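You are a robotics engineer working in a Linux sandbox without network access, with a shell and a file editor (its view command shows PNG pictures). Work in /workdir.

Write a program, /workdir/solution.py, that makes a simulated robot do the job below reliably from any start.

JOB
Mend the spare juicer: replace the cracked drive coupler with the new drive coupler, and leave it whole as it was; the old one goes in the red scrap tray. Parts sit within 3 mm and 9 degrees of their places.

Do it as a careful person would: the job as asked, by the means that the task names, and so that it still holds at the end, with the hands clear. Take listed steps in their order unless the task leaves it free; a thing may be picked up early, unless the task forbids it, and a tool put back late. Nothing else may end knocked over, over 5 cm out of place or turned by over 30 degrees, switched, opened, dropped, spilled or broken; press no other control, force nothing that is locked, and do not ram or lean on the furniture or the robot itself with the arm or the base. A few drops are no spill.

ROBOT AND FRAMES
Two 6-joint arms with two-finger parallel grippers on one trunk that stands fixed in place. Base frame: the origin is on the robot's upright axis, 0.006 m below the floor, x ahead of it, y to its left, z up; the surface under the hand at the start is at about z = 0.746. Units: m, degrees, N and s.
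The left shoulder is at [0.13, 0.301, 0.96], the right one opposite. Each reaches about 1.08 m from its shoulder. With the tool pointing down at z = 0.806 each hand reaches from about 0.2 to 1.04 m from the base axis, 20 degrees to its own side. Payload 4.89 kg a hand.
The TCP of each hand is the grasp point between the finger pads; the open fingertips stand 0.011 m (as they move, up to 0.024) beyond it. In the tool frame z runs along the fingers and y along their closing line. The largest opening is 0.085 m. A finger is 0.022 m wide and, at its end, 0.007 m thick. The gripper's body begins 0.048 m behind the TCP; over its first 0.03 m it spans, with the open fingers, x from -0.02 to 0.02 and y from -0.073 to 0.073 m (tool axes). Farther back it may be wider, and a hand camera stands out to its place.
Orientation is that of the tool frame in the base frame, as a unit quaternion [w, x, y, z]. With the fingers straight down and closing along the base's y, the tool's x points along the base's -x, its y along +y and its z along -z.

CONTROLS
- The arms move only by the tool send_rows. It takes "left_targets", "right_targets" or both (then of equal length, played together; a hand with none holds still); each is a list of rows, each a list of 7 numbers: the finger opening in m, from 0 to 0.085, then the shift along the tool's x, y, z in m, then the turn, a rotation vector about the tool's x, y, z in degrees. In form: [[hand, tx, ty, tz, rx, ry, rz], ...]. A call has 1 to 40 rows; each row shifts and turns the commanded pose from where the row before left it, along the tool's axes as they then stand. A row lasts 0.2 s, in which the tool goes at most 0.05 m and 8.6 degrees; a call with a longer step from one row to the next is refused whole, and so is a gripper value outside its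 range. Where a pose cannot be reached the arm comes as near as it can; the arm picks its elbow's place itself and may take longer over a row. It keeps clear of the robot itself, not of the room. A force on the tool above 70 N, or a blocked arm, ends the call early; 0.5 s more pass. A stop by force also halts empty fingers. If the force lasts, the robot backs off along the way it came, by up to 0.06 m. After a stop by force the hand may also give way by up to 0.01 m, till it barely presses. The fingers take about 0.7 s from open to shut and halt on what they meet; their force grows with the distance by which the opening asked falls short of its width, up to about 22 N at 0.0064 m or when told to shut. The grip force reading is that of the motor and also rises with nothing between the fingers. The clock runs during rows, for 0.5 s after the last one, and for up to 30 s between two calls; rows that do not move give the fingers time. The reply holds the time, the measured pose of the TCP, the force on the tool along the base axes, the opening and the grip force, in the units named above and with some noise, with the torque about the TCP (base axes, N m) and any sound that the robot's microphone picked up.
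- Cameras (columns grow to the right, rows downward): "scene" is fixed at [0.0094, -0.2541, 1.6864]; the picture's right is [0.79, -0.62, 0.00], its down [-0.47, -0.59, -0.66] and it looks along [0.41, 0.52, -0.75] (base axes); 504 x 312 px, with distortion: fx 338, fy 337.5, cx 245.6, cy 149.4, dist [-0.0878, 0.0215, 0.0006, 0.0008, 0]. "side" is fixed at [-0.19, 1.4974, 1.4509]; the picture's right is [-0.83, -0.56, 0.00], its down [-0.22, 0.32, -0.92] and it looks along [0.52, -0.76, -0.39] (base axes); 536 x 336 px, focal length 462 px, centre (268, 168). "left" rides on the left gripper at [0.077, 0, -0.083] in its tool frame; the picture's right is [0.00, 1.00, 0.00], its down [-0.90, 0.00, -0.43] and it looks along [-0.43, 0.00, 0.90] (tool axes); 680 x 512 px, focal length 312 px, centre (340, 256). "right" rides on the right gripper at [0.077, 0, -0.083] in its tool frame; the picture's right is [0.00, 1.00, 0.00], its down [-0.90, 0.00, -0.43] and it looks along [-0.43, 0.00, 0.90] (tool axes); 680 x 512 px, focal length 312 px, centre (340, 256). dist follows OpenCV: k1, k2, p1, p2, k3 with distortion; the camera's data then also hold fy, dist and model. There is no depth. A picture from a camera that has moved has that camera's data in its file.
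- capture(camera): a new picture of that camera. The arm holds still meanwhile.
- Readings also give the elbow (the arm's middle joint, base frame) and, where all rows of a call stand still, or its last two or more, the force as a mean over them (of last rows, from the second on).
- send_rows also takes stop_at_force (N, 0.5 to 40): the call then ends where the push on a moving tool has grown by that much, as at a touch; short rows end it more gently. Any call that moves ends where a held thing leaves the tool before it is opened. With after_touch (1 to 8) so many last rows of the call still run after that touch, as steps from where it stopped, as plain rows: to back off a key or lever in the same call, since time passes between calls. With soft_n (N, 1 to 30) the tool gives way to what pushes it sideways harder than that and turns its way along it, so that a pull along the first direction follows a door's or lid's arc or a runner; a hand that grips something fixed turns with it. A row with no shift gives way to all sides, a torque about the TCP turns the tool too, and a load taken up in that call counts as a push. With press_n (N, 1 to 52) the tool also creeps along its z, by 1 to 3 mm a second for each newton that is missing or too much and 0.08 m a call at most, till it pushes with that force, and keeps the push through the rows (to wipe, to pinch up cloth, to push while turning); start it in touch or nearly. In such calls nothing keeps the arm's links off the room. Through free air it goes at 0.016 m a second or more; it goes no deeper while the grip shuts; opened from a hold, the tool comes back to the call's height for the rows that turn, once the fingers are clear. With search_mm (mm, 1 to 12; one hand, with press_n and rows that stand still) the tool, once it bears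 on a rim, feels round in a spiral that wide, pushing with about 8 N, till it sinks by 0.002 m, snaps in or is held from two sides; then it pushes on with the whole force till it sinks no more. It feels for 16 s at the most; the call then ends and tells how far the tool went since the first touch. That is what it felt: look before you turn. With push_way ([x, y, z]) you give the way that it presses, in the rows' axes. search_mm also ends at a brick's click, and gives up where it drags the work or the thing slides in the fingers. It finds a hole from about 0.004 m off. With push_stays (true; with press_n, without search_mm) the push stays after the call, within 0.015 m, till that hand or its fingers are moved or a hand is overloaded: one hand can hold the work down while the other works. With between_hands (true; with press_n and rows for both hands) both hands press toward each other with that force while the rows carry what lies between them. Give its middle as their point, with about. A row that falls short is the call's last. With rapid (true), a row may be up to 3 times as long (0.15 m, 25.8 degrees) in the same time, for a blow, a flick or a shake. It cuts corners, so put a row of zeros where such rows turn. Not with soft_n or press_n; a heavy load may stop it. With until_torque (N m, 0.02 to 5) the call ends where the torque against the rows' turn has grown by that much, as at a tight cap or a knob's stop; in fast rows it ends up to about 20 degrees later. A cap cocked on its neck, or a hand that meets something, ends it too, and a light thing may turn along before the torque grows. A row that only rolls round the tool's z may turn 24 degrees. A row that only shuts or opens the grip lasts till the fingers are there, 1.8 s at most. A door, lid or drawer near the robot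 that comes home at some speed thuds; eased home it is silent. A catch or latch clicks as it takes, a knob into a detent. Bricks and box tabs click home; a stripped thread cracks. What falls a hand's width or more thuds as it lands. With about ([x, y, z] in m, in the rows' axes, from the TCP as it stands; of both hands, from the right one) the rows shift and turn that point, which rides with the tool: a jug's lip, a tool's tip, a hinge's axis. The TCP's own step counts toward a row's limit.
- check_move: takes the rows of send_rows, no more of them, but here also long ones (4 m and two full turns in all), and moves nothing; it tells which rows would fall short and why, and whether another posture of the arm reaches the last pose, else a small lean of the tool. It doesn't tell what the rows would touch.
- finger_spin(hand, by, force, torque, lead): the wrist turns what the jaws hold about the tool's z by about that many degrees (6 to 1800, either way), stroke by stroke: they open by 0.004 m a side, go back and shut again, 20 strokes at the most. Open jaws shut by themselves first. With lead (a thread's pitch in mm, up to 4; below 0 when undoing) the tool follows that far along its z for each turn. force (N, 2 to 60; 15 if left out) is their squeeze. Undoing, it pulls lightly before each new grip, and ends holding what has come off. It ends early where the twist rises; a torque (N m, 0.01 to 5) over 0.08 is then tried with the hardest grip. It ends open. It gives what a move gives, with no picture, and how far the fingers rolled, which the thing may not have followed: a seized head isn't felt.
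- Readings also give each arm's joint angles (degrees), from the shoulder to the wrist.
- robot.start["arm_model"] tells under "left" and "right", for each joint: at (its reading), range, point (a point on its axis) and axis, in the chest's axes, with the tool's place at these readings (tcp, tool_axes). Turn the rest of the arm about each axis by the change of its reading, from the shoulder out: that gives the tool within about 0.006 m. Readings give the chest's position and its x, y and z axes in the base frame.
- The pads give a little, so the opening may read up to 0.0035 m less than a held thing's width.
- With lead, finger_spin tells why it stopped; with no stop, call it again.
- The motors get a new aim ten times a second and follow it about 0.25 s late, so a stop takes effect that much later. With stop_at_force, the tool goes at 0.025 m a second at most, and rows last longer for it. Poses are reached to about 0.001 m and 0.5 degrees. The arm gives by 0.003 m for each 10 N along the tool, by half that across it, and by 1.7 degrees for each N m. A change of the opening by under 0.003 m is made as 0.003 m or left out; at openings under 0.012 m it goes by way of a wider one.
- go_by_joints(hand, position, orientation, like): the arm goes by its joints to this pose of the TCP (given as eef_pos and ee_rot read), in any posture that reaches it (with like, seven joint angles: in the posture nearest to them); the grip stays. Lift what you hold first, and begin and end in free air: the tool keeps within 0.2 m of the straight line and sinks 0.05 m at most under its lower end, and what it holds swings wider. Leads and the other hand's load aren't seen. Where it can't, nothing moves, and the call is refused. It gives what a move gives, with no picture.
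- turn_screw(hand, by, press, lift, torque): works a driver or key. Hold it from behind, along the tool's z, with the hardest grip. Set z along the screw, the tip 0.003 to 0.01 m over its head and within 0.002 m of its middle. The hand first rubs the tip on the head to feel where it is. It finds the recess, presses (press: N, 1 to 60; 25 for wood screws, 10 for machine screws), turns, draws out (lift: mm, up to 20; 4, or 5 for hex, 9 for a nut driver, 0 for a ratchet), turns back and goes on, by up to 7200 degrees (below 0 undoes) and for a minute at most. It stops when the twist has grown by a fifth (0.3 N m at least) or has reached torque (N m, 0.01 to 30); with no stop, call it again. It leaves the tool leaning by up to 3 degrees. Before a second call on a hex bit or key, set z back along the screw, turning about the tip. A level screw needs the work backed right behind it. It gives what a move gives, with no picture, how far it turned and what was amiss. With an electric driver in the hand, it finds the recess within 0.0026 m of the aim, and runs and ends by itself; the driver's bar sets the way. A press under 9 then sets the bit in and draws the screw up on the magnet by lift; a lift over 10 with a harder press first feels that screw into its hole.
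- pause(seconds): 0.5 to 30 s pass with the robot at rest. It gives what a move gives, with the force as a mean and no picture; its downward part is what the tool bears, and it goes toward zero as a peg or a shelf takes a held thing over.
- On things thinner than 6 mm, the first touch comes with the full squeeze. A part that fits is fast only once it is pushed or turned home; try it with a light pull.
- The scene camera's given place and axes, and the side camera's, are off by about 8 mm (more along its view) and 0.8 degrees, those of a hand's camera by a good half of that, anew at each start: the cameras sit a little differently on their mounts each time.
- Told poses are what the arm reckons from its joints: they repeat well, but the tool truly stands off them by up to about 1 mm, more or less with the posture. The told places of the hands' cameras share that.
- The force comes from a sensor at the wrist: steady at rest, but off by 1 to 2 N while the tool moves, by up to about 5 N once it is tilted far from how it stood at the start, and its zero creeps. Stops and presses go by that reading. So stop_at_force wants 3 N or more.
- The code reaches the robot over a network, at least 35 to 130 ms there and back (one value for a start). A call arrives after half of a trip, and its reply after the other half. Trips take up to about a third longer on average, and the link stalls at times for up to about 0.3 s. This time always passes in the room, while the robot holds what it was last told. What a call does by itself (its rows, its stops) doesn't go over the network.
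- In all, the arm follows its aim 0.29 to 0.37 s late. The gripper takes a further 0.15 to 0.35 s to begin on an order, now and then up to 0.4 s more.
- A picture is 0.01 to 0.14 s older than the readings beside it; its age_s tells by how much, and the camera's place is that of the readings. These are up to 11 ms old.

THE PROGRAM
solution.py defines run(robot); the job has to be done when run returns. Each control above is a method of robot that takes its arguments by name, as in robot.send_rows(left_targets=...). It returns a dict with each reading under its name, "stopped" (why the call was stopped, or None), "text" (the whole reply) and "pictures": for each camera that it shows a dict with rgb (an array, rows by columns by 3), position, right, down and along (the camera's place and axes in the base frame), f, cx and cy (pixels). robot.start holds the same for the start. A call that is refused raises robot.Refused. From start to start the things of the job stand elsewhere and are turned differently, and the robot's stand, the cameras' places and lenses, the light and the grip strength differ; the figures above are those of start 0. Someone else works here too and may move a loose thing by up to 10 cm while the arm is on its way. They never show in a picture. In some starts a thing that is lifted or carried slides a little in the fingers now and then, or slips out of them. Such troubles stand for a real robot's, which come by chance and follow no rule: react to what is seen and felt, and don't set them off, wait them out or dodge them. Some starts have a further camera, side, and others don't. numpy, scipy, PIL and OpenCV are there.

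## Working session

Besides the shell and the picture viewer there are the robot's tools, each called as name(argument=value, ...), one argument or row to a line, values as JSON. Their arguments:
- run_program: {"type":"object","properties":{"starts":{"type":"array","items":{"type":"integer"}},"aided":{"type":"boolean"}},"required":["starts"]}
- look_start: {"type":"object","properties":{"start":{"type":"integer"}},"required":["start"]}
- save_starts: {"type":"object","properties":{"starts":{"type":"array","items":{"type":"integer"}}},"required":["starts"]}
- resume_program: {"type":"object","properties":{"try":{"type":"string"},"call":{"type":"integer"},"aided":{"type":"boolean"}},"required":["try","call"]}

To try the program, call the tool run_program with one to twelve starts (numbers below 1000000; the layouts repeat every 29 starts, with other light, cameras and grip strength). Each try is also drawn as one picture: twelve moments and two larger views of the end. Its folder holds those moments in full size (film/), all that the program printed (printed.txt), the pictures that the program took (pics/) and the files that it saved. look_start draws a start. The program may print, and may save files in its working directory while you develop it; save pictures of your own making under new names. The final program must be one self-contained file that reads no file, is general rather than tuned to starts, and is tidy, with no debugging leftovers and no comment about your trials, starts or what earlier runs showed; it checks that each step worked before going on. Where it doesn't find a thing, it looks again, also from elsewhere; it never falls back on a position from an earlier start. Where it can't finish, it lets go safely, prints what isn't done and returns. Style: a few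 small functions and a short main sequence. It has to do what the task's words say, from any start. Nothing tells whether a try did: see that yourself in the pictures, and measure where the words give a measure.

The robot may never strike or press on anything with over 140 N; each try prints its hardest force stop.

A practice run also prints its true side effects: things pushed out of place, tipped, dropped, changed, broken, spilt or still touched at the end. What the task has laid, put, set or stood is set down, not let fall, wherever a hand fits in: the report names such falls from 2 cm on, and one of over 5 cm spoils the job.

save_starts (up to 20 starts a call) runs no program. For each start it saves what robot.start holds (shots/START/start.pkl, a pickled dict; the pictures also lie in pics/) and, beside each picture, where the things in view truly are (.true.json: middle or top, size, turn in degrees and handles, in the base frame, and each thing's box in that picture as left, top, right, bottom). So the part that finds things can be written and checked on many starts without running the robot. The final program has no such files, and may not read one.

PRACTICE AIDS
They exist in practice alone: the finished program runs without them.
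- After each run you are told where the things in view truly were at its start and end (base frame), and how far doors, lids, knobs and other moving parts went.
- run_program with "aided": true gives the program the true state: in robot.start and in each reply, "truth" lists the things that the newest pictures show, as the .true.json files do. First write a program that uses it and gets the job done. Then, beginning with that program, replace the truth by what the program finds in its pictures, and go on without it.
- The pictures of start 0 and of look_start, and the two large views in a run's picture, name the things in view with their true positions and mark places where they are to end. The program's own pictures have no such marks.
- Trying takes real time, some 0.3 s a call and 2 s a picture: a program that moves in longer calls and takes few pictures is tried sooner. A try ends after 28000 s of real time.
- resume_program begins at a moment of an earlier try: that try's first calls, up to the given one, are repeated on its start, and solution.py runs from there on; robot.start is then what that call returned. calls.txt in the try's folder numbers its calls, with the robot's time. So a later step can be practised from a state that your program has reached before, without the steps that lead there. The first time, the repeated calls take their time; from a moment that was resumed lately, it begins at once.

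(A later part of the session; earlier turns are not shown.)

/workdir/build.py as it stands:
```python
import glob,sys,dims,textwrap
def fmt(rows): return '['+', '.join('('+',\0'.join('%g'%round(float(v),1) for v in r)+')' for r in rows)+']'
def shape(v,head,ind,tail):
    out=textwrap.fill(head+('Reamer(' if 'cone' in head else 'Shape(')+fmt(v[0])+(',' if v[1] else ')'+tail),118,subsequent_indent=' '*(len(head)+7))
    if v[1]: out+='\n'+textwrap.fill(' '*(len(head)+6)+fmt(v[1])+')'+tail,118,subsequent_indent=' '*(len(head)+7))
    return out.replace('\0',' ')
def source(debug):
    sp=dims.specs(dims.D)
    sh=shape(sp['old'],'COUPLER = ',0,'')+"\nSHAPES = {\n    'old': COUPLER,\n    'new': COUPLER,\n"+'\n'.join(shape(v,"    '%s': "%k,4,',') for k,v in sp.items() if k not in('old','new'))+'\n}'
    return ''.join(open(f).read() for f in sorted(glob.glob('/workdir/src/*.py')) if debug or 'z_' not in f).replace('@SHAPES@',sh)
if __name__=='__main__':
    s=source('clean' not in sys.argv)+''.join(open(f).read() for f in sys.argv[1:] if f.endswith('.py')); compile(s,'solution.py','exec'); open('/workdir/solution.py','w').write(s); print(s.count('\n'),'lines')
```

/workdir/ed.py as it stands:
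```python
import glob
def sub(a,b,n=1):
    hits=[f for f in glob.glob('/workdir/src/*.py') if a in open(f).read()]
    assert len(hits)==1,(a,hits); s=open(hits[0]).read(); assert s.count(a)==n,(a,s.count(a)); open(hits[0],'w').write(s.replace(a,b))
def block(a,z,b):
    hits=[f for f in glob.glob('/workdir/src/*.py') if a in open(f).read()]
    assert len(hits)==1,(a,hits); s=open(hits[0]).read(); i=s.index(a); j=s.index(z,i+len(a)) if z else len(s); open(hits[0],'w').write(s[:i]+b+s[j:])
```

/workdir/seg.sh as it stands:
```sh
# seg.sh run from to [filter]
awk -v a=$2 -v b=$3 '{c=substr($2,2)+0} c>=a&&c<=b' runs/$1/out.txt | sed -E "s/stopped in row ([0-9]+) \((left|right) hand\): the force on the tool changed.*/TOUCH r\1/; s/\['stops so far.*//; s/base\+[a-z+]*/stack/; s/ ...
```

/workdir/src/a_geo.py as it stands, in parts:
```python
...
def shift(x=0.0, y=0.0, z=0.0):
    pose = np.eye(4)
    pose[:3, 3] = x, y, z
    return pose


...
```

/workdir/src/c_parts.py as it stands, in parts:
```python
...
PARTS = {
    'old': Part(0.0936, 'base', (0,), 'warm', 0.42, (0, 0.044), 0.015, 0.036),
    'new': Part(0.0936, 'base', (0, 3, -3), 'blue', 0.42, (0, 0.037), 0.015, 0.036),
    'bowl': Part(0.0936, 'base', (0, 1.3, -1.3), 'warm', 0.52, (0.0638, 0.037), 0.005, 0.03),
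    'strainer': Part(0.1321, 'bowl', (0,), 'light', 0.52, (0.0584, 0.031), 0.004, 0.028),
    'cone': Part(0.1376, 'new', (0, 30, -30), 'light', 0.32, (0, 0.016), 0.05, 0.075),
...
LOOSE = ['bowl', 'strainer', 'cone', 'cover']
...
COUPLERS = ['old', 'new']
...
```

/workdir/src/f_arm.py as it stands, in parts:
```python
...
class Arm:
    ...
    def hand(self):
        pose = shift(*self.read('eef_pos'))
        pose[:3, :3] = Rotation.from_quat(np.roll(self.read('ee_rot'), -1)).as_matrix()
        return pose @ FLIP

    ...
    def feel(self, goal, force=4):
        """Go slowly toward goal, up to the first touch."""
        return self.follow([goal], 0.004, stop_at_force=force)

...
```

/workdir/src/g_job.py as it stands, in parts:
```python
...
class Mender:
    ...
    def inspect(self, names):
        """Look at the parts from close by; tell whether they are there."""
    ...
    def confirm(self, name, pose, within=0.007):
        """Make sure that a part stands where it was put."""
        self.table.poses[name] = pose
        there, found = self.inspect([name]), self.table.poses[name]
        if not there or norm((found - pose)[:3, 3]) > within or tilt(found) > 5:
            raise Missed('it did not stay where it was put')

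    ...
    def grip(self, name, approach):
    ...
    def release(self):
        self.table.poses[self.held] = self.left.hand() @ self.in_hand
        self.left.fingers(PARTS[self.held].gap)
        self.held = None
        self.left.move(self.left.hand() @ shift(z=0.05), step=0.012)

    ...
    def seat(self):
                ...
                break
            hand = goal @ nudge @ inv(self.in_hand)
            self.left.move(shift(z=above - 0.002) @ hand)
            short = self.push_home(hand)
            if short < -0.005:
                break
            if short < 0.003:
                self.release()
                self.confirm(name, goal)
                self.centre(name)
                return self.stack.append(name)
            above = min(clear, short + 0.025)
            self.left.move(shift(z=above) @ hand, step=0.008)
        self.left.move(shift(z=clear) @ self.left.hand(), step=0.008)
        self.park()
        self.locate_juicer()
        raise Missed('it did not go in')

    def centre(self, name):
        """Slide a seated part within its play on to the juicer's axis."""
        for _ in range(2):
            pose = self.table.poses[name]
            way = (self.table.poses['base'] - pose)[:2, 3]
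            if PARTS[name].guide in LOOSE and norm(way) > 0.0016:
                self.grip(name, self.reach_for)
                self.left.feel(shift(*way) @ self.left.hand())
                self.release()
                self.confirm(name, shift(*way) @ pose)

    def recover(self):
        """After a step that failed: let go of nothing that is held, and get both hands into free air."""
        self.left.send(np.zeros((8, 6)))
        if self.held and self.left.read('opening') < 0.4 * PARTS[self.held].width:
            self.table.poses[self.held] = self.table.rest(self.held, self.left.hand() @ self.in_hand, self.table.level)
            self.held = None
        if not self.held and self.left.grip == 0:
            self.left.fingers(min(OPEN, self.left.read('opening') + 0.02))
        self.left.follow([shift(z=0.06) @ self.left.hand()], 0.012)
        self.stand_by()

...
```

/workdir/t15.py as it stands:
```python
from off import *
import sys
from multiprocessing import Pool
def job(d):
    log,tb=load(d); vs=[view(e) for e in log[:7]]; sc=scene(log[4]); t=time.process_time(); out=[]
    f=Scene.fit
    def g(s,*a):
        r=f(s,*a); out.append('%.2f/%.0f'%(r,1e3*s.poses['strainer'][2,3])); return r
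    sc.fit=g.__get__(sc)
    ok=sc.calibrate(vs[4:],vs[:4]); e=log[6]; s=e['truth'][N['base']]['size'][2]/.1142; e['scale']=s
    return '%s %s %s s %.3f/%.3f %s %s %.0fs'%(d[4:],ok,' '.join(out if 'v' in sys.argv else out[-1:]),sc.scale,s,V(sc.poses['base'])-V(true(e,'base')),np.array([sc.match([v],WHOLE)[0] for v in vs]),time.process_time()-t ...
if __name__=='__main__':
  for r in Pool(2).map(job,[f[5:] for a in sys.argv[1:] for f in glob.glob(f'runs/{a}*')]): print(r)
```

```bash
cd /workdir && python3 build.py && while pgrep -f t15.py >/dev/null; do sleep 5; done; cut -c1-140 t15.out
```

```text
1158 lines
start22 True 0.56/875 s 1.067/1.068 [-0.25 -0.31  1.27  0.    0.   -0.47] [0.67 0.54 0.62 0.56 0.5  0.5  0.52] 33s
start25 True 0.56/871 s 1.048/1.051 [ 0.15  0.38  1.19  0.    0.   -0.05] [0.59 0.54 0.59 0.   0.56 0.5  0.55] 33s
start23 True 0.58/885 s 1.074/1.077 [ 0.01  0.33  0.55  0.    0.   -0.36] [0.56 0.56 0.61 0.64 0.58 0.54 0.55] 39s
start24 True 0.52/876 s 1.070/1.068 [-0.13 -0.28  0.43  0.    0.    0.08] [0.54 0.55 0.52 0.   0.53 0.5  0.4 ] 33s
start26 True 0.54/885 s 1.053/1.051 [ 0.61  1.02  0.25  0.    0.   -0.23] [0.47 0.49 0.56 0.6  0.49 0.49 0.57] 35s
start28 True 0.60/892 s 1.069/1.068 [ 0.05 -1.18  0.75  0.    0.   -0.1 ] [0.52 0.56 0.63 0.65 0.56 0.53 0.6 ] 33s
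start20 True 0.58/877 s 1.095/1.095 [-0.3  -0.68  0.27  0.    0.   -0.45] [0.53 0.6  0.62 0.6  0.55 0.49 0.55] 33s
start27 True 0.60/880 s 1.025/1.025 [-0.55  0.6   0.29  0.    0.   -0.32] [0.68 0.57 0.63 0.61 0.6  0.56 0.51] 35s
start21 True 0.60/875 s 1.048/1.051 [ 0.58 -0.05  0.1   0.    0.    0.55] [0.56 0.59 0.63 0.65 0.63 0.53 0.54] 34s
start1052 True 0.63/879 s 1.022/1.025 [ 0.33 -0.28  0.6   0.    0.    0.34] [0.66 0.66 0.   0.   0.62 0.55 0.57] 32s
start1065 True 0.52/876 s 1.049/1.051 [ 0.27 -0.32  1.31  0.    0.    0.45] [0.52 0.56 0.56 0.56 0.52 0.44 0.44] 34s
start1020 True 0.58/879 s 1.095/1.095 [-0.17 -0.49  1.07  0.    0.   -0.43] [0.57 0.59 0.6  0.61 0.59 0.52 0.49] 35s
start1051 True 0.55/888 s 1.080/1.077 [-0.19  0.35  0.58  0.    0.    0.19] [0.5  0.51 0.58 0.53 0.56 0.52 0.57] 36s
start1034 True 0.54/893 s 1.100/1.095 [-0.1   0.28 -0.07  0.    0.   -0.25] [0.56 0.54 0.59 0.   0.54 0.5  0.49] 34s
start1046 True 0.55/878 s 1.072/1.077 [ 0.35 -0.16  1.4   0.    0.   -0.27] [0.56 0.56 0.58 0.6  0.55 0.49 0.49] 35s
start1043 True 0.58/891 s 1.070/1.068 [ 0.39 -0.55 -0.14  0.    0.    0.04] [0.49 0.53 0.6  0.63 0.52 0.53 0.59] 35s
start18 True 0.53/869 s 1.041/1.033 [ 0.47 -0.36  0.98  0.    0.    0.2 ] [0.64 0.53 0.54 0.57 0.4  0.5  0.49] 35s
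start1061 True 0.55/871 s 0.990/0.989 [-0.56  0.12 -0.    0.    0.    0.44] [0.   0.48 0.57 0.58 0.52 0.52 0.56] 36s
```

run_program(
  starts=[20,24,2001,2002,2003,2005,2007,2008,2009,2010,2011,2017],
  aided=true,
)

```text
start 20: the program ran to its end; ended at 516 s after 202 calls; force stops 0; side effects: none; picture: runs/030_start20/film.png
truly, at the start (base frame, m): spare juicer middle [0.828, 0.209, 0.795], turned -61.0 degrees; new drive coupler middle [0.598, 0.268, 0.767], turned 160.0 degrees; juicer bowl middle [0.814, 0.201, 0.865], turned -61.0 degrees; pulp strainer middle [0.828, 0.209, 0.896], turned -61.0 degrees; reamer cone middle [0.828, 0.209, 0.913], turned -61.0 degrees; juicer cover middle [0.828, 0.209, 0.937], turned -61.0 degrees; scrap tray top [0.823, -0.209, 0.736], turned -59.0 degrees; spare juicer leaflet middle [0.812, 0.609, 0.869], turned -65.0 degrees
truly, at the end (base frame, m): spare juicer middle [0.828, 0.208, 0.795], turned -61.0 degrees; new drive coupler middle [0.828, 0.208, 0.87], turned 118.0 degrees; juicer bowl middle [0.815, 0.2, 0.865], turned -60.0 degrees; pulp strainer middle [0.829, 0.208, 0.896], turned -61.0 degrees; reamer cone middle [0.829, 0.208, 0.913], turned -62.0 degrees; juicer cover middle [0.828, 0.208, 0.937], turned -62.0 degrees; cracked drive coupler middle [0.816, -0.202, 0.771], turned -63.0 degrees; scrap tray top [0.823, -0.209, 0.736], turned -59.0 degrees
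The juicer is mended.

start 24: the program ran to its end; ended at 503 s after 188 calls; force stops 0; side effects: none; picture: runs/030_start24/film.png
truly, at the start (base frame, m): spare juicer middle [0.517, 0.112, 0.795], turned -87.0 degrees; new drive coupler middle [0.44, 0.398, 0.768], turned 12.0 degrees; juicer bowl middle [0.501, 0.111, 0.863], turned -87.0 degrees; pulp strainer middle [0.517, 0.112, 0.893], turned -87.0 degrees; reamer cone middle [0.517, 0.112, 0.91], turned -87.0 degrees; juicer cover middle [0.517, 0.112, 0.933], turned -87.0 degrees; scrap tray top [0.378, -0.221, 0.738], turned -97.0 degrees; red scrap tray middle [0.378, -0.221, 0.748], turned -97.0 degrees; spare juicer leaflet middle [0.782, 0.391, 0.866], turned -90.0 degrees
truly, at the end (base frame, m): spare juicer middle [0.517, 0.112, 0.795], turned -87.0 degrees; new drive coupler middle [0.517, 0.112, 0.868], turned 4.0 degrees; juicer bowl middle [0.502, 0.112, 0.863], turned -86.0 degrees; pulp strainer middle [0.517, 0.112, 0.893], turned -86.0 degrees; reamer cone middle [0.517, 0.111, 0.91], turned -86.0 degrees; juicer cover middle [0.517, 0.111, 0.933], turned -86.0 degrees; cracked drive coupler middle [0.377, -0.224, 0.772], turned -86.0 degrees; scrap tray top [0.378, -0.221, 0.738], turned -97.0 degrees
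The juicer is mended.

start 2001: the program ran to its end; ended at 522 s after 201 calls; force stops 0; side effects: none; picture: runs/030_start2001/film.png
truly, at the start (base frame, m): spare juicer middle [0.472, 0.342, 0.804], turned -49.0 degrees; new drive coupler middle [0.322, 0.452, 0.778], turned 20.0 degrees; juicer bowl middle [0.461, 0.332, 0.867], turned -49.0 degrees; pulp strainer middle [0.472, 0.342, 0.895], turned -49.0 degrees; reamer cone middle [0.472, 0.342, 0.911], turned -49.0 degrees; juicer cover middle [0.472, 0.342, 0.933], turned -49.0 degrees; scrap tray top [0.404, -0.042, 0.751], turned -79.0 degrees; red scrap tray middle [0.404, -0.042, 0.762], turned -79.0 degrees
truly, at the end (base frame, m): spare juicer middle [0.472, 0.342, 0.804], turned -49.0 degrees; new drive coupler middle [0.472, 0.342, 0.872], turned 42.0 degrees; juicer bowl middle [0.46, 0.332, 0.867], turned -48.0 degrees; pulp strainer middle [0.471, 0.342, 0.895], turned -49.0 degrees; reamer cone middle [0.472, 0.341, 0.911], turned -49.0 degrees; juicer cover middle [0.472, 0.343, 0.933], turned -48.0 degrees; cracked drive coupler middle [0.405, -0.044, 0.782], turned -48.0 degrees; scrap tray top [0.404, -0.042, 0.751], turned -79.0 degrees
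strainer: the fingers did not get it; trying again
The juicer is mended.

start 2002: the program ran to its end; ended at 521 s after 198 calls; force stops 0; side effects: none; picture: runs/030_start2002/film.png
truly, at the start (base frame, m): spare juicer middle [0.708, 0.138, 0.808], turned -110.0 degrees; new drive coupler middle [0.542, 0.447, 0.782], turned 174.0 degrees; juicer bowl middle [0.694, 0.144, 0.874], turned -110.0 degrees; pulp strainer middle [0.708, 0.138, 0.903], turned -110.0 degrees; reamer cone middle [0.708, 0.138, 0.919], turned -110.0 degrees; juicer cover middle [0.708, 0.138, 0.941], turned -110.0 degrees; scrap tray top [0.602, -0.145, 0.753], turned -84.0 degrees; red scrap tray middle [0.602, -0.145, 0.764], turned -84.0 degrees
truly, at the end (base frame, m): spare juicer middle [0.708, 0.138, 0.808], turned -110.0 degrees; new drive coupler middle [0.708, 0.139, 0.878], turned 161.0 degrees; juicer bowl middle [0.694, 0.144, 0.874], turned -111.0 degrees; pulp strainer middle [0.708, 0.139, 0.903], turned -109.0 degrees; reamer cone middle [0.708, 0.138, 0.919], turned -109.0 degrees; juicer cover middle [0.708, 0.139, 0.941], turned -109.0 degrees; cracked drive coupler middle [0.603, -0.147, 0.786], turned -109.0 degrees; scrap tray top [0.602, -0.145, 0.753], turned -84.0 degrees
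The juicer is mended.

start 2003: the program ran to its end; ended at 526 s after 203 calls; force stops 0; side effects: none; picture: runs/030_start2003/film.png
truly, at the start (base frame, m): spare juicer middle [0.592, 0.161, 0.796], turned -91.0 degrees; new drive coupler middle [0.471, 0.312, 0.769], turned -87.0 degrees; juicer bowl middle [0.577, 0.161, 0.864], turned -91.0 degrees; pulp strainer middle [0.592, 0.161, 0.894], turned -91.0 degrees; reamer cone middle [0.592, 0.161, 0.911], turned -91.0 degrees; juicer cover middle [0.592, 0.161, 0.935], turned -91.0 degrees; scrap tray top [0.462, -0.178, 0.738], turned -81.0 degrees; red scrap tray middle [0.462, -0.178, 0.749], turned -81.0 degrees; spare juicer leaflet middle [0.665, 0.577, 0.863], turned -93.0 degrees
truly, at the end (base frame, m): spare juicer middle [0.592, 0.161, 0.796], turned -91.0 degrees; new drive coupler middle [0.592, 0.16, 0.869], turned -91.0 degrees; juicer bowl middle [0.576, 0.16, 0.864], turned -91.0 degrees; pulp strainer middle [0.593, 0.161, 0.894], turned -91.0 degrees; reamer cone middle [0.592, 0.16, 0.911], turned -91.0 degrees; juicer cover middle [0.593, 0.163, 0.935], turned -92.0 degrees; cracked drive coupler middle [0.462, -0.18, 0.773], turned -91.0 degrees; scrap tray top [0.462, -0.178, 0.738], turned -81.0 degrees
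strainer: the fingers did not get it; trying again
The juicer is mended.

start 2005: the program ran to its end; ended at 566 s after 217 calls; force stops 0; side effects: none; picture: runs/030_start2005/film.png
truly, at the start (base frame, m): spare juicer middle [0.818, 0.155, 0.798], turned -77.0 degrees; new drive coupler middle [0.628, 0.332, 0.771], turned -22.0 degrees; juicer bowl middle [0.803, 0.152, 0.868], turned -77.0 degrees; pulp strainer middle [0.818, 0.155, 0.899], turned -77.0 degrees; reamer cone middle [0.818, 0.155, 0.916], turned -77.0 degrees; juicer cover middle [0.818, 0.155, 0.94], turned -77.0 degrees; scrap tray top [0.734, -0.146, 0.74], turned -79.0 degrees; red scrap tray middle [0.734, -0.146, 0.751], turned -79.0 degrees
truly, at the end (base frame, m): spare juicer middle [0.818, 0.155, 0.798], turned -77.0 degrees; new drive coupler middle [0.819, 0.156, 0.873], turned 13.0 degrees; juicer bowl middle [0.803, 0.151, 0.868], turned -77.0 degrees; pulp strainer middle [0.819, 0.155, 0.899], turned -77.0 degrees; reamer cone middle [0.819, 0.156, 0.917], turned -73.0 degrees; juicer cover middle [0.819, 0.155, 0.94], turned -78.0 degrees; cracked drive coupler middle [0.736, -0.149, 0.775], turned -79.0 degrees; scrap tray top [0.734, -0.146, 0.74], turned -79.0 degrees
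cover: it slipped in the fingers; trying again
The juicer is mended.

start 2007: the program ran to its end; ended at 612 s after 234 calls; force stops 0; side effects: none; picture: runs/030_start2007/film.png
truly, at the start (base frame, m): spare juicer middle [0.552, 0.209, 0.804], turned -103.0 degrees; new drive coupler middle [0.372, 0.336, 0.779], turned 116.0 degrees; juicer bowl middle [0.538, 0.213, 0.867], turned -103.0 degrees; pulp strainer middle [0.552, 0.209, 0.895], turned -103.0 degrees; reamer cone middle [0.552, 0.209, 0.91], turned -103.0 degrees; juicer cover middle [0.552, 0.209, 0.932], turned -103.0 degrees; scrap tray top [0.367, -0.169, 0.752], turned -85.0 degrees; spare juicer leaflet middle [0.609, 0.565, 0.876], turned -97.0 degrees; red scrap tray middle [0.367, -0.169, 0.763], turned -85.0 degrees
truly, at the end (base frame, m): spare juicer middle [0.552, 0.209, 0.804], turned -103.0 degrees; new drive coupler middle [0.553, 0.209, 0.872], turned 77.0 degrees; juicer bowl middle [0.539, 0.213, 0.867], turned -104.0 degrees; pulp strainer middle [0.554, 0.209, 0.895], turned -103.0 degrees; reamer cone middle [0.553, 0.209, 0.91], turned -103.0 degrees; juicer cover middle [0.553, 0.209, 0.932], turned -104.0 degrees; cracked drive coupler middle [0.368, -0.171, 0.783], turned -104.0 degrees; scrap tray top [0.367, -0.169, 0.752], turned -85.0 degrees
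cone: stopped in row 4 (left hand): the held thing left the tool; the commanded pose is now the measured one; trying again
The juicer is mended.

start 2008: the program ran to its end; ended at 483 s after 195 calls; force stops 0; side effects: none; picture: runs/030_start2008/film.png
truly, at the start (base frame, m): spare juicer middle [0.823, 0.129, 0.806], turned 152.0 degrees; new drive coupler middle [0.962, 0.345, 0.779], turned 124.0 degrees; juicer bowl middle [0.83, 0.143, 0.875], turned 152.0 degrees; pulp strainer middle [0.823, 0.129, 0.905], turned 152.0 degrees; reamer cone middle [0.823, 0.129, 0.922], turned 152.0 degrees; juicer cover middle [0.823, 0.129, 0.945], turned 152.0 degrees; scrap tray top [0.492, -0.134, 0.749], turned -129.0 degrees; red scrap tray middle [0.492, -0.134, 0.759], turned -129.0 degrees
truly, at the end (base frame, m): spare juicer middle [0.823, 0.129, 0.806], turned 152.0 degrees; new drive coupler middle [0.823, 0.129, 0.88], turned 151.0 degrees; juicer bowl middle [0.83, 0.143, 0.875], turned 153.0 degrees; pulp strainer middle [0.823, 0.13, 0.905], turned 155.0 degrees; reamer cone middle [0.824, 0.129, 0.922], turned 151.0 degrees; juicer cover middle [0.824, 0.13, 0.945], turned 154.0 degrees; cracked drive coupler middle [0.493, -0.136, 0.783], turned 151.0 degrees; scrap tray top [0.492, -0.134, 0.749], turned -129.0 degrees; spare juicer leaflet middle [1.177, 0.09, 0.872], turned -146.0 degrees
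The juicer is mended.

start 2009: the program ran to its end; ended at 508 s after 196 calls; force stops 0; side effects: none; picture: runs/030_start2009/film.png
truly, at the start (base frame, m): spare juicer middle [0.397, 0.191, 0.802], turned -93.0 degrees; new drive coupler middle [0.443, 0.318, 0.776], turned -134.0 degrees; juicer bowl middle [0.382, 0.191, 0.867], turned -93.0 degrees; pulp strainer middle [0.397, 0.191, 0.896], turned -93.0 degrees; reamer cone middle [0.397, 0.191, 0.912], turned -93.0 degrees; juicer cover middle [0.397, 0.191, 0.934], turned -93.0 degrees; scrap tray top [0.313, -0.127, 0.748], turned -96.0 degrees; spare juicer leaflet middle [0.742, 0.381, 0.879], turned -85.0 degrees; juice glass middle [0.709, -0.277, 0.793], turned -96.0 degrees; red scrap tray middle [0.313, -0.127, 0.759], turned -96.0 degrees; juice glass middle [0.793, -0.241, 0.793], turned -96.0 degrees; juice glass middle [0.783, -0.33, 0.793], turned -96.0 degrees
truly, at the end (base frame, m): spare juicer middle [0.397, 0.191, 0.802], turned -93.0 degrees; new drive coupler middle [0.397, 0.19, 0.872], turned -93.0 degrees; juicer bowl middle [0.382, 0.191, 0.867], turned -93.0 degrees; pulp strainer middle [0.397, 0.191, 0.896], turned -92.0 degrees; reamer cone middle [0.397, 0.19, 0.912], turned -92.0 degrees; juicer cover middle [0.396, 0.19, 0.934], turned -94.0 degrees; cracked drive coupler middle [0.314, -0.13, 0.78], turned -93.0 degrees; scrap tray top [0.313, -0.127, 0.748], turned -96.0 degrees
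The juicer is mended.

start 2010: the program ran to its end; ended at 493 s after 203 calls; force stops 0; side effects: none; picture: runs/030_start2010/film.png
truly, at the start (base frame, m): spare juicer middle [0.843, 0.236, 0.792], turned -85.0 degrees; new drive coupler middle [0.713, 0.271, 0.766], turned 14.0 degrees; juicer bowl middle [0.829, 0.234, 0.855], turned -85.0 degrees; pulp strainer middle [0.843, 0.236, 0.883], turned -85.0 degrees; reamer cone middle [0.843, 0.236, 0.898], turned -85.0 degrees; juicer cover middle [0.843, 0.236, 0.92], turned -85.0 degrees; scrap tray top [0.729, -0.239, 0.739], turned -90.0 degrees
truly, at the end (base frame, m): spare juicer middle [0.843, 0.236, 0.792], turned -85.0 degrees; new drive coupler middle [0.844, 0.235, 0.859], turned 5.0 degrees; juicer bowl middle [0.829, 0.234, 0.855], turned -86.0 degrees; pulp strainer middle [0.843, 0.235, 0.883], turned -85.0 degrees; reamer cone middle [0.843, 0.236, 0.898], turned -85.0 degrees; juicer cover middle [0.844, 0.236, 0.92], turned -85.0 degrees; cracked drive coupler middle [0.726, -0.24, 0.77], turned -85.0 degrees; scrap tray top [0.729, -0.239, 0.739], turned -90.0 degrees; spare juicer leaflet middle [1.088, 0.406, 0.86], turned -72.0 degrees
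The juicer is mended.

start 2011: the program ran to its end; ended at 501 s after 198 calls; force stops 0; side effects: none; picture: runs/030_start2011/film.png
truly, at the start (base frame, m): spare juicer middle [0.874, 0.195, 0.802], turned -64.0 degrees; new drive coupler middle [0.715, 0.318, 0.775], turned 49.0 degrees; juicer bowl middle [0.86, 0.188, 0.87], turned -64.0 degrees; pulp strainer middle [0.874, 0.195, 0.9], turned -64.0 degrees; reamer cone middle [0.874, 0.195, 0.917], turned -64.0 degrees; juicer cover middle [0.874, 0.195, 0.94], turned -64.0 degrees; scrap tray top [0.808, -0.201, 0.745], turned -80.0 degrees
truly, at the end (base frame, m): spare juicer middle [0.874, 0.195, 0.802], turned -64.0 degrees; new drive coupler middle [0.875, 0.194, 0.875], turned 27.0 degrees; juicer bowl middle [0.861, 0.188, 0.87], turned -63.0 degrees; pulp strainer middle [0.873, 0.194, 0.9], turned -63.0 degrees; reamer cone middle [0.875, 0.194, 0.917], turned -63.0 degrees; juicer cover middle [0.873, 0.194, 0.94], turned -63.0 degrees; cracked drive coupler middle [0.806, -0.199, 0.779], turned -68.0 degrees; scrap tray top [0.808, -0.201, 0.745], turned -80.0 degrees; spare juicer leaflet middle [1.131, 0.443, 0.867], turned -68.0 degrees
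The juicer is mended.

start 2017: the program ran to its end; ended at 573 s after 229 calls; force stops 0; side effects: none; picture: runs/030_start2017/film.png
truly, at the start (base frame, m): spare juicer middle [0.724, 0.07, 0.796], turned -146.0 degrees; new drive coupler middle [1.057, 0.328, 0.769], turned -5.0 degrees; juicer bowl middle [0.715, 0.083, 0.864], turned -146.0 degrees; pulp strainer middle [0.724, 0.07, 0.894], turned -146.0 degrees; reamer cone middle [0.724, 0.07, 0.91], turned -146.0 degrees; juicer cover middle [0.724, 0.07, 0.933], turned -146.0 degrees; scrap tray top [0.471, -0.071, 0.739], turned -134.0 degrees; red scrap tray middle [0.471, -0.071, 0.751], turned -134.0 degrees
truly, at the end (base frame, m): spare juicer middle [0.723, 0.072, 0.796], turned -146.0 degrees; new drive coupler middle [0.724, 0.072, 0.869], turned 34.0 degrees; juicer bowl middle [0.715, 0.083, 0.864], turned -146.0 degrees; pulp strainer middle [0.724, 0.07, 0.894], turned -145.0 degrees; reamer cone middle [0.723, 0.071, 0.911], turned -145.0 degrees; juicer cover middle [0.723, 0.07, 0.933], turned -147.0 degrees; cracked drive coupler middle [0.471, -0.073, 0.773], turned -146.0 degrees; scrap tray top [0.471, -0.071, 0.739], turned -134.0 degrees
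strainer: stopped in row 17 (left hand): the held thing left the tool; the commanded pose is now the measured one; trying again
The juicer is mended.
```

```bash
cd /workdir && cp -r src src_030; python3 rep.py 030 | cut -c1-200; grep -E "rec (True|False) ERR (base|new)|> (seat|steady|pick)" runs/030_start2017/out.txt | tail -22 | cut -c1-90; c=$(grep "> seat new" runs/030_start2017/out.txt | tail -1 | awk '{print substr($2,2)}'); ./seg.sh 030_start2017 $c $((c+12)) | cut -c1-120; for s in 2001 2003; do grep -A14 "> recover" runs/030_start$s/out.txt | head -14 | grep -E "fit" | head -1| cut -c1-120;  grep -B12 "> recover" runs/030_start$s/out.txt | head -12 | grep -E "fit" | tail -1| cut -c1-120; done
```

```text
20 |new 22.9 -7.2 |bow 12.6 5.9 |str 5.4 |con 7.2 |cov 6. # 
24 |new 9.4 -2.6 |bow 6. |str 5.1 |con 6.8 |cov 6.7 # 
2001 |new 5.8 -0.9 |bow 6.2 <rec Non c144> <sea str c148> |str 6. |con 6.4 |cov 6.2 # 
2002 |new 15.8 -1.1 |bow 12.3 12.9 5.5 |str 5.6 |con 6.6 |cov 5.4 # 
2003 |new 21.1 -2.4 |bow 5.2 <rec Non c146> <sea str c150> |str 5.3 |con 6.5 |cov 6.2 # 
2005 <rec cov c29> <sea cov c33> |new 23.3 -2.3 |bow 13.2 5.4 |str 5.6 |con 6.5 |cov 6.1 # 
2007 |new 5.6 -1.6 |bow 5.7 |str 5.9 |con <rec con c163> <sea con c167> <sea con c196> |con 6.3 |cov 6.4 # 
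2008 |new 16.4 -1.5 |bow 13.3 6.3 |str 5.7 |con 6.4 |cov 6. # 
2009 |new 23. -1.0 |bow 5.1 |str 4.8 |con 5.5 |cov 7.1 # 
2010 |new 15.7 -1.5 |bow 5.6 |str 5.5 |con 5.9 |cov 5.9 # 
2011 |new 24.9 -0.3 |bow 6. |str 5.8 |con 6.6 |cov 6.2 # 
2017 <rec str c55> <sea str c59> <sea new c143> |new 22.6 -3.0 |bow 5.2 |str 5. |con 7. |cov 5.9 # 
207 c80    rec True ERR base [2.  0.6 0.6] yaw 1.5 tilt 0.0/0
207 c80 > pick ('bowl',)
249 c95    rec True ERR base [ 0.1 -0.5  0.6] yaw -1.3 tilt 0.0/0
249 c95 > pick ('old',)
249 c95 > steady ('old',)
337 c123    rec True ERR base [ 0.1 -0.2  0.6] yaw -1.2 tilt 0.0/0
343 c127    rec True ERR new [-0.4 -0.1  0.9] yaw 3.0 tilt 0.0/0
343 c127 > pick ('new',)
377 c141    rec True ERR new [0.3 0.3 0.6] yaw 0.7 tilt 0.0/0
380 c143    rec True ERR base [ 0.2 -0.4  0.6] yaw -1.3 tilt 0.0/0
395 c149    rec True ERR new [0.1 0.7 1.5] yaw 1.4 tilt 0.0/0
395 c149 > pick ('new',)
405 c154 > seat new
432 c165    rec True ERR new [ 0.9 -0.1  0.8] yaw 0.6 tilt 0.0/1
436 c167 > pick ('bowl',)
449 c172 > seat bowl
481 c182 > pick ('strainer',)
492 c187 > seat strainer
511 c197 > pick ('cone',)
521 c202 > seat cone
539 c212 > pick ('cover',)
549 c217 > seat cover
c154 fit p43 new 0.56 [579.2 88. 773.7 1. 0.1 125.4] ERR new [0.3 -0.6 -1.4] yaw -0.6 tilt 1.1/0
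c154 hold [-1. 0.3 -55.2 -0.4 -0.9 -0.1]
c154 > seat new
c155 l 12 [723.8 71.6 928.5 -1. 0. 123.9] F [0. 0.4 -0.6] o 16.0 93.6 
c156 fit p44 new 0.54 [724.5 69.6 872.8 0.3 0.2 123.8] ERR new [0.7 -1.5 -2.3] yaw -0.2 tilt 0.3/1
c156 hold [-1.2 -0.1 -55.7 -0.6 -1.2 -0.1]
c157 l 3 [723.3 73. 926. -1.4 -0.5 123.8] F [0.1 1. 0. ] o 16.0 93.5 
c158 l 13 [723.7 72.7 907.8 -1.3 -0.6 123.9] F [0.4 -0.4 -0.6] o 16.0 93.6 TOUCH r7
c158 felt left [0.4 -0.1 22.6]
c159 l 10 [723.7 72.7 899. -1.4 -0.7 123.9] F [0.7 -1.1 18.6] o 16.0 93.3 
c160 l 40 [724.1 71.8 888. -1.5 -1.1 124.1] F [-6. 0. 52.1] o 16.0 93.9 
c161 l 10 [723.6 72.9 888.1 -1.3 -0.5 123.9] F [0.3 -0.3 2.5] o 16.0 94.2 
c161 felt press [-3.0]
c162 l 1 [723.3 73.1 887.5 -1.4 0.1 123.9] F [0.3 0.4 -0.4] o 35.8 0.0 
c163 l 7 [723. 74.6 936.9 -1.3 -0.1 123.9] F [0.3 0.8 -0.9] o 36.5 0.3 
c163 > confirm ('new',)
c164 l 5 [724.3 70.4 945.1 -0.2 -0.3 123.4] F [0.4 0.4 -1. ] o 85.1 0.0 
c165 fit p45 new 0.74 [723.9 71.9 835.9 -0. 0. 124.6] ERR new [0.9 -0.1 0.8] yaw 0.6 tilt 0.0/1
c165 rec True ERR new [0.9 -0.1 0.8] yaw 0.6 tilt 0.0/1
c165 > locate ('bowl',)
c166 l 14 [699.6 -210. 837.5 0.4 -0.1 124.3] F [0.5 0.3 -0.3] o 85.1 0.0 
422 c152    fit p41 strainer 0.80 [ 420.3  724.8  746.3    0.4   -0.  -138.1] ERR strainer [ 0.3 -0.3  0. ] yaw 0.9 tilt
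398 c141    fit p39 strainer 0.83 [ 430.3  660.8  747.    -0.     0.  -138.7] ERR strainer [ 0.3 -0.2  0.8] yaw 0.3 tilt
426 c154    fit p41 strainer 0.73 [388.3 147.  737.6  -0.2  -0.1 178. ] ERR strainer [-0.7 -0.9  2.5] yaw -1.0 tilt 0.2/
402 c143    fit p39 strainer 0.80 [399.7 210.4 736.8  -0.    0.  178.6] ERR strainer [-0.3 -0.6  1.6] yaw -0.4 tilt 0.0/
```

```bash
cd /workdir && for d in runs/030_*; do echo -n "$(grep -c '> grip' $d/out.txt)/$(grep -c '> pick' $d/out.txt) "; done; echo; cat > e19.py <<'EOF'
from ed import *
sub("""                self.confirm(name, goal)
                self.centre(name)
                return self.stack.append(name)
""", """                self.confirm(name, goal)
                return self.settle(name, goal)
""")
block("    def centre(self, name):", "    def recover", '''    def settle(self, name, goal):
        """Line a seated part up with the juicer: the coupler may have moved it, the others slide in their play."""
        if name in COUPLERS:
            self.table.poses[name] = goal
            self.inspect(self.stack + [name])
        for _ in range(2):
            pose = self.table.poses[name]
            way = (self.table.poses['base'] - pose)[:2, 3]
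            if PARTS[name].guide in LOOSE and norm(way) > 0.0016:
                self.grip(name, self.reach_for)
                self.left.feel(shift(*way) @ self.left.hand())
                self.release()
                self.confirm(name, shift(*way) @ pose)
        self.stack.append(name)

''')
EOF
python3 e19.py; echo "_DROPS.update(product(LOOSE, ['seat']))" > drop_seat.py; python3 build.py drop_seat.py
```

```text
10/10 11/11 10/10 11/11 11/11 12/12 10/10 11/10 11/10 10/10 12/12 10/10 
1162 lines
```

run_program(
  starts=[2004,2006,2012,2013,2014,2015],
  aided=true,
)

```text
start 2004: the program ran to its end; ended at 698 s after 283 calls; force stops 0; side effects: none; picture: runs/031_start2004/film.png
truly, at the start (base frame, m): spare juicer middle [0.85, 0.193, 0.8], turned -4.0 degrees; new drive coupler middle [0.798, 0.35, 0.773], turned -123.0 degrees; juicer bowl middle [0.849, 0.178, 0.867], turned -4.0 degrees; pulp strainer middle [0.85, 0.193, 0.897], turned -4.0 degrees; reamer cone middle [0.85, 0.193, 0.913], turned -4.0 degrees; juicer cover middle [0.85, 0.193, 0.936], turned -4.0 degrees; scrap tray top [0.73, -0.191, 0.744], turned -84.0 degrees; red scrap tray middle [0.73, -0.191, 0.754], turned -84.0 degrees
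truly, at the end (base frame, m): spare juicer middle [0.85, 0.193, 0.8], turned -4.0 degrees; new drive coupler middle [0.85, 0.193, 0.872], turned -95.0 degrees; juicer bowl middle [0.849, 0.179, 0.867], turned -6.0 degrees; pulp strainer middle [0.851, 0.196, 0.897], turned -6.0 degrees; reamer cone middle [0.85, 0.194, 0.914], turned -5.0 degrees; juicer cover middle [0.821, 0.509, 0.777], turned -4.0 degrees; cracked drive coupler middle [0.73, -0.192, 0.777], turned -4.0 degrees; scrap tray top [0.73, -0.191, 0.744], turned -84.0 degrees; spare juicer leaflet middle [1.118, 0.503, 0.864], turned -82.0 degrees
bowl: it slipped in the fingers; trying again
strainer: it slipped in the fingers; trying again
cone: it slipped in the fingers; trying again
cone: the fingers met something; trying again
cone: the fingers did not get it; trying again
cone: the left arm fell short; trying again
cone: the left arm fell short; trying again
Stopped: the cone could not be put in its place. cone not fitted; cover not fitted

start 2006: the program ran to its end; ended at 674 s after 284 calls; force stops 0; side effects: none; picture: runs/031_start2006/film.png
truly, at the start (base frame, m): spare juicer middle [0.717, 0.182, 0.796], turned -83.0 degrees; new drive coupler middle [0.494, 0.221, 0.769], turned 87.0 degrees; juicer bowl middle [0.701, 0.18, 0.866], turned -83.0 degrees; pulp strainer middle [0.717, 0.182, 0.897], turned -83.0 degrees; reamer cone middle [0.717, 0.182, 0.914], turned -83.0 degrees; juicer cover middle [0.717, 0.182, 0.938], turned -83.0 degrees; scrap tray top [0.454, -0.182, 0.738], turned -97.0 degrees; red scrap tray middle [0.454, -0.182, 0.749], turned -97.0 degrees; spare juicer leaflet middle [0.968, 0.402, 0.875], turned -98.0 degrees
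truly, at the end (base frame, m): spare juicer middle [0.717, 0.182, 0.796], turned -83.0 degrees; new drive coupler middle [0.717, 0.181, 0.871], turned 96.0 degrees; juicer bowl middle [0.701, 0.179, 0.866], turned -84.0 degrees; pulp strainer middle [0.717, 0.179, 0.897], turned -83.0 degrees; reamer cone middle [0.717, 0.181, 0.914], turned -84.0 degrees; juicer cover middle [0.717, 0.181, 0.938], turned -83.0 degrees; cracked drive coupler middle [0.454, -0.18, 0.773], turned -84.0 degrees; scrap tray top [0.454, -0.182, 0.738], turned -97.0 degrees; spare juicer leaflet middle [0.968, 0.402, 0.875], turned -98.0 degrees
bowl: it slipped in the fingers; trying again
strainer: it slipped in the fingers; trying again
cone: it slipped in the fingers; trying again
cover: it slipped in the fingers; trying again
The juicer is mended.

start 2012: the program ran to its end; ended at 483 s after 168 calls; force stops 0; side effects: none; picture: runs/031_start2012/film.png
truly, at the start (base frame, m): spare juicer middle [0.813, 0.132, 0.796], turned -105.0 degrees; new drive coupler middle [0.922, 0.249, 0.769], turned -50.0 degrees; juicer bowl middle [0.798, 0.136, 0.864], turned -105.0 degrees; pulp strainer middle [0.813, 0.132, 0.894], turned -105.0 degrees; reamer cone middle [0.813, 0.132, 0.911], turned -105.0 degrees; juicer cover middle [0.813, 0.132, 0.935], turned -105.0 degrees; scrap tray top [0.604, -0.125, 0.738], turned -120.0 degrees; red scrap tray middle [0.604, -0.125, 0.749], turned -120.0 degrees
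truly, at the end (base frame, m): spare juicer middle [0.813, 0.132, 0.796], turned -105.0 degrees; new drive coupler middle [0.813, 0.132, 0.869], turned -14.0 degrees; juicer bowl middle [0.798, 0.156, 0.895], turned -139.0 degrees; pulp strainer middle [0.79, -0.089, 0.752], turned -105.0 degrees; reamer cone middle [0.7, 0.03, 0.763], turned -105.0 degrees; juicer cover middle [0.879, 0.359, 0.773], turned -105.0 degrees; cracked drive coupler middle [0.604, -0.126, 0.772], turned -104.0 degrees; scrap tray top [0.605, -0.125, 0.738], turned -120.0 degrees; red scrap tray middle [0.605, -0.125, 0.749], turned -120.0 degrees
bowl: it slipped in the fingers; trying again
Stopped: the bowl was not found. bowl not fitted; strainer not fitted; cone not fitted; cover not fitted

start 2013: the program ran to its end; ended at 784 s after 293 calls; force stops 0; side effects: none; picture: runs/031_start2013/film.png
truly, at the start (base frame, m): spare juicer middle [0.61, 0.227, 0.804], turned -49.0 degrees; new drive coupler middle [0.512, 0.436, 0.778], turned -27.0 degrees; juicer bowl middle [0.599, 0.217, 0.87], turned -49.0 degrees; pulp strainer middle [0.61, 0.227, 0.899], turned -49.0 degrees; reamer cone middle [0.61, 0.227, 0.915], turned -49.0 degrees; juicer cover middle [0.61, 0.227, 0.937], turned -49.0 degrees; scrap tray top [0.545, -0.229, 0.75], turned -87.0 degrees; red scrap tray middle [0.545, -0.229, 0.76], turned -87.0 degrees
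truly, at the end (base frame, m): spare juicer middle [0.61, 0.227, 0.804], turned -49.0 degrees; new drive coupler middle [0.612, 0.227, 0.876], turned -49.0 degrees; juicer bowl middle [0.6, 0.217, 0.87], turned -48.0 degrees; pulp strainer middle [0.613, 0.227, 0.899], turned -48.0 degrees; reamer cone middle [0.614, 0.228, 0.916], turned -50.0 degrees; juicer cover middle [0.7, 0.421, 0.782], turned -49.0 degrees; cracked drive coupler middle [0.546, -0.231, 0.782], turned -49.0 degrees; scrap tray top [0.545, -0.229, 0.75], turned -87.0 degrees
bowl: it slipped in the fingers; trying again
strainer: it slipped in the fingers; trying again
cone: it slipped in the fingers; trying again
cone: the fingers met something; trying again
cone: the fingers did not get it; trying again
cone: the fingers met something; trying again
cone: the fingers did not get it; trying again
Stopped: the cone could not be put in its place. cone not fitted; cover not fitted

start 2014: the program ran to its end; ended at 513 s after 172 calls; force stops 0; side effects: none; picture: runs/031_start2014/film.png
truly, at the start (base frame, m): spare juicer middle [0.503, 0.285, 0.803], turned -114.0 degrees; new drive coupler middle [0.564, 0.524, 0.775], turned -4.0 degrees; juicer bowl middle [0.489, 0.291, 0.872], turned -114.0 degrees; pulp strainer middle [0.503, 0.285, 0.903], turned -114.0 degrees; reamer cone middle [0.503, 0.285, 0.92], turned -114.0 degrees; juicer cover middle [0.503, 0.285, 0.943], turned -114.0 degrees; scrap tray top [0.378, -0.097, 0.744], turned -95.0 degrees; red scrap tray middle [0.378, -0.097, 0.755], turned -95.0 degrees; spare juicer leaflet middle [0.764, 0.608, 0.865], turned -102.0 degrees
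truly, at the end (base frame, m): spare juicer middle [0.504, 0.285, 0.803], turned -114.0 degrees; new drive coupler middle [0.504, 0.284, 0.878], turned -24.0 degrees; juicer bowl middle [0.489, 0.291, 0.872], turned -116.0 degrees; pulp strainer middle [0.791, 0.24, 0.759], turned -115.0 degrees; reamer cone middle [0.4, 0.09, 0.77], turned -114.0 degrees; juicer cover middle [0.64, 0.12, 0.779], turned -114.0 degrees; cracked drive coupler middle [0.377, -0.101, 0.779], turned -114.0 degrees; scrap tray top [0.378, -0.097, 0.744], turned -95.0 degrees
bowl: it slipped in the fingers; trying again
Stopped: the bowl was not found. bowl not fitted; strainer not fitted; cone not fitted; cover not fitted

start 2015: the program ran to its end; ended at 703 s after 285 calls; force stops 0; side effects: none; picture: runs/031_start2015/film.png
truly, at the start (base frame, m): spare juicer middle [0.641, 0.196, 0.793], turned -115.0 degrees; new drive coupler middle [0.444, 0.241, 0.766], turned 50.0 degrees; juicer bowl middle [0.627, 0.203, 0.862], turned -115.0 degrees; pulp strainer middle [0.641, 0.196, 0.892], turned -115.0 degrees; reamer cone middle [0.641, 0.196, 0.909], turned -115.0 degrees; juicer cover middle [0.641, 0.196, 0.932], turned -115.0 degrees; scrap tray top [0.4, -0.113, 0.735], turned -93.0 degrees; spare juicer leaflet middle [0.852, 0.555, 0.873], turned -81.0 degrees; red scrap tray middle [0.4, -0.113, 0.746], turned -93.0 degrees
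truly, at the end (base frame, m): spare juicer middle [0.641, 0.196, 0.793], turned -115.0 degrees; new drive coupler middle [0.642, 0.196, 0.867], turned 63.0 degrees; juicer bowl middle [0.627, 0.202, 0.862], turned -116.0 degrees; pulp strainer middle [0.642, 0.195, 0.892], turned -118.0 degrees; reamer cone middle [0.641, 0.196, 0.909], turned -116.0 degrees; juicer cover middle [0.641, 0.196, 0.932], turned -114.0 degrees; cracked drive coupler middle [0.398, -0.114, 0.769], turned -116.0 degrees; scrap tray top [0.4, -0.113, 0.735], turned -93.0 degrees
bowl: it slipped in the fingers; trying again
strainer: it slipped in the fingers; trying again
cone: it slipped in the fingers; trying again
cover: it slipped in the fingers; trying again
The juicer is mended.
```

```bash
cd /workdir && for s in 2014 2012; do c=$(grep "DROP bowl" runs/031_start$s/out.txt | awk '{print substr($2,2)}'); ./seg.sh 031_start$s $c $((c+24)) "fit|rec [TF]" | cut -c1-125| head -7; echo; done;  c=$(grep "DROP cone" runs/031_start2013/out.txt | awk '{print substr($2,2)}'); ./seg.sh 031_start2013 $((c+4)) $((c+36)) "fit|rec [TF]|felt| l 1 |TROU" | cut -c1-125
```

```text
c149 fit p40 bowl 0.27 [502.5 277. 869.6 2.1 -3.8 154.6] ERR bowl [2.3 -0.3 -12.6] yaw -5.4 tilt 4.3/37
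c151 fit p41 bowl 0.25 [497.6 275.8 867.3 0.6 1. 153.8] ERR bowl [-0. -0.5 -13.8] yaw -6.2 tilt 1.1/37
c153 fit p42 bowl 0.25 [511.1 264.2 849.1 -5.9 -5.7 155.8] ERR bowl [9.9 -9.4 -34.8] yaw -4.2 tilt 8.3/37
c155 fit p43 bowl 0.37 [502.6 276.2 870.5 0.4 -2.4 153.1] ERR bowl [3.2 0.2 -11.5] yaw -6.9 tilt 2.5/37
c157 fit p44 bowl 0.26 [504.4 278.3 870.6 -0. 0. 151.6] ERR bowl [1.5 -5.2 28.2] yaw -2.4 tilt 0.0/0
c157 rec False ERR bowl [-1.8 -7.8 27.5] yaw -0.9 tilt 2.5/0
c160 fit p45 bowl 0.51 [502.7 290.5 858.5 8.1 -0.1 156. ] ERR bowl [-0.8 1.7 16.7] yaw 2.0 tilt 8.1/0

c149 fit p40 bowl 0.13 [813.9 132.3 852.9 0.8 -2.1 -136.6] ERR bowl [3.5 -34.9 -13.5] yaw 92.4 tilt 2.3/54
c151 fit p41 bowl 0.14 [805.3 156.8 859.9 -0.3 3.6 166.1] ERR bowl [-6. 4.7 -5. ] yaw 35.1 tilt 3.6/54
c153 fit p42 bowl 0.25 [807.8 149.2 861.7 -2.9 1.8 167.1] ERR bowl [-4.5 -1.8 -3.9] yaw 36.1 tilt 3.4/54
c155 fit p43 bowl 0.24 [592.2 -112.4 733.3 5.1 -0.4 -71.5] ERR bowl [-201.1 -285.7 -133.9] yaw 157.5 tilt 5.1/54
c157 fit p44 bowl 0.30 [597.6 -127.5 735.8 -3.9 -0.8 171.8] ERR bowl [-216.2 -279.3 -130.4] yaw 40.8 tilt 4.0/54
c159 fit p45 bowl 0.12 [597.3 -128.6 735.4 0. -0. 171.4] ERR bowl [-216.1 -282.3 -130.4] yaw 40.4 tilt 0.0/54
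c159 rec False ERR bowl [-216.2 -279.3 -130.4] yaw 40.8 tilt 4.0/54

c230 l 1 [606.9 229. 974.1 1.3 -2.2 -138.5] F [-7.6 8.6 29.8] o 16.5 36.1 
c231 felt left [-2.5 3.8 70.7]
c233 l 1 [606.2 228.6 978.5 1.1 -1.9 -138.5] F [0.7 -0.1 0.5] o 20.0 0.0 
c239 fit p64 cone 0.39 [671.4 262.6 916.6 56.7 -87.9 -154.8] ERR cone [39.7 20.9 -6.4] yaw -16.8 tilt 104.6/1
c241 fit p65 cone 0.35 [668.4 267.2 916.8 56.7 -87.9 -156.4] ERR cone [36.8 25.6 -6.2] yaw -18.4 tilt 104.6/1
c241 rec True ERR cone [36.8 24.6 -3.4] yaw -21.6 tilt 108.1/1
c244 felt left [-0. -0.3 -0.3]
c245 felt left [-7.4 -5.7 10.7]
c252 fit p67 cone 0.32 [579.1 277.7 943.7 89.9 54.3 -68.1] ERR cone [-18. 27.7 20.5] yaw -19.1 tilt 105.0/1
c254 fit p68 cone 0.34 [578.7 276.9 943. 89.9 54.3 -76.4] ERR cone [-18.4 26.9 19.8] yaw -27.4 tilt 105.0/1
c254 rec True ERR cone [-17.8 26.8 17.2] yaw -36.3 tilt 100.3/1
c257 felt left [0.8 0.2 -0.3]
c258 l 1 [591.4 258.6 942.1 35.3 19.5 -61.2] F [1.3 -1.6 -1.1] o 0.0 29.1 
c260 l 1 [591.4 258.6 942.1 35.3 19.5 -61.2] F [1.4 -1.8 -1. ] o 20.0 0.1 
```

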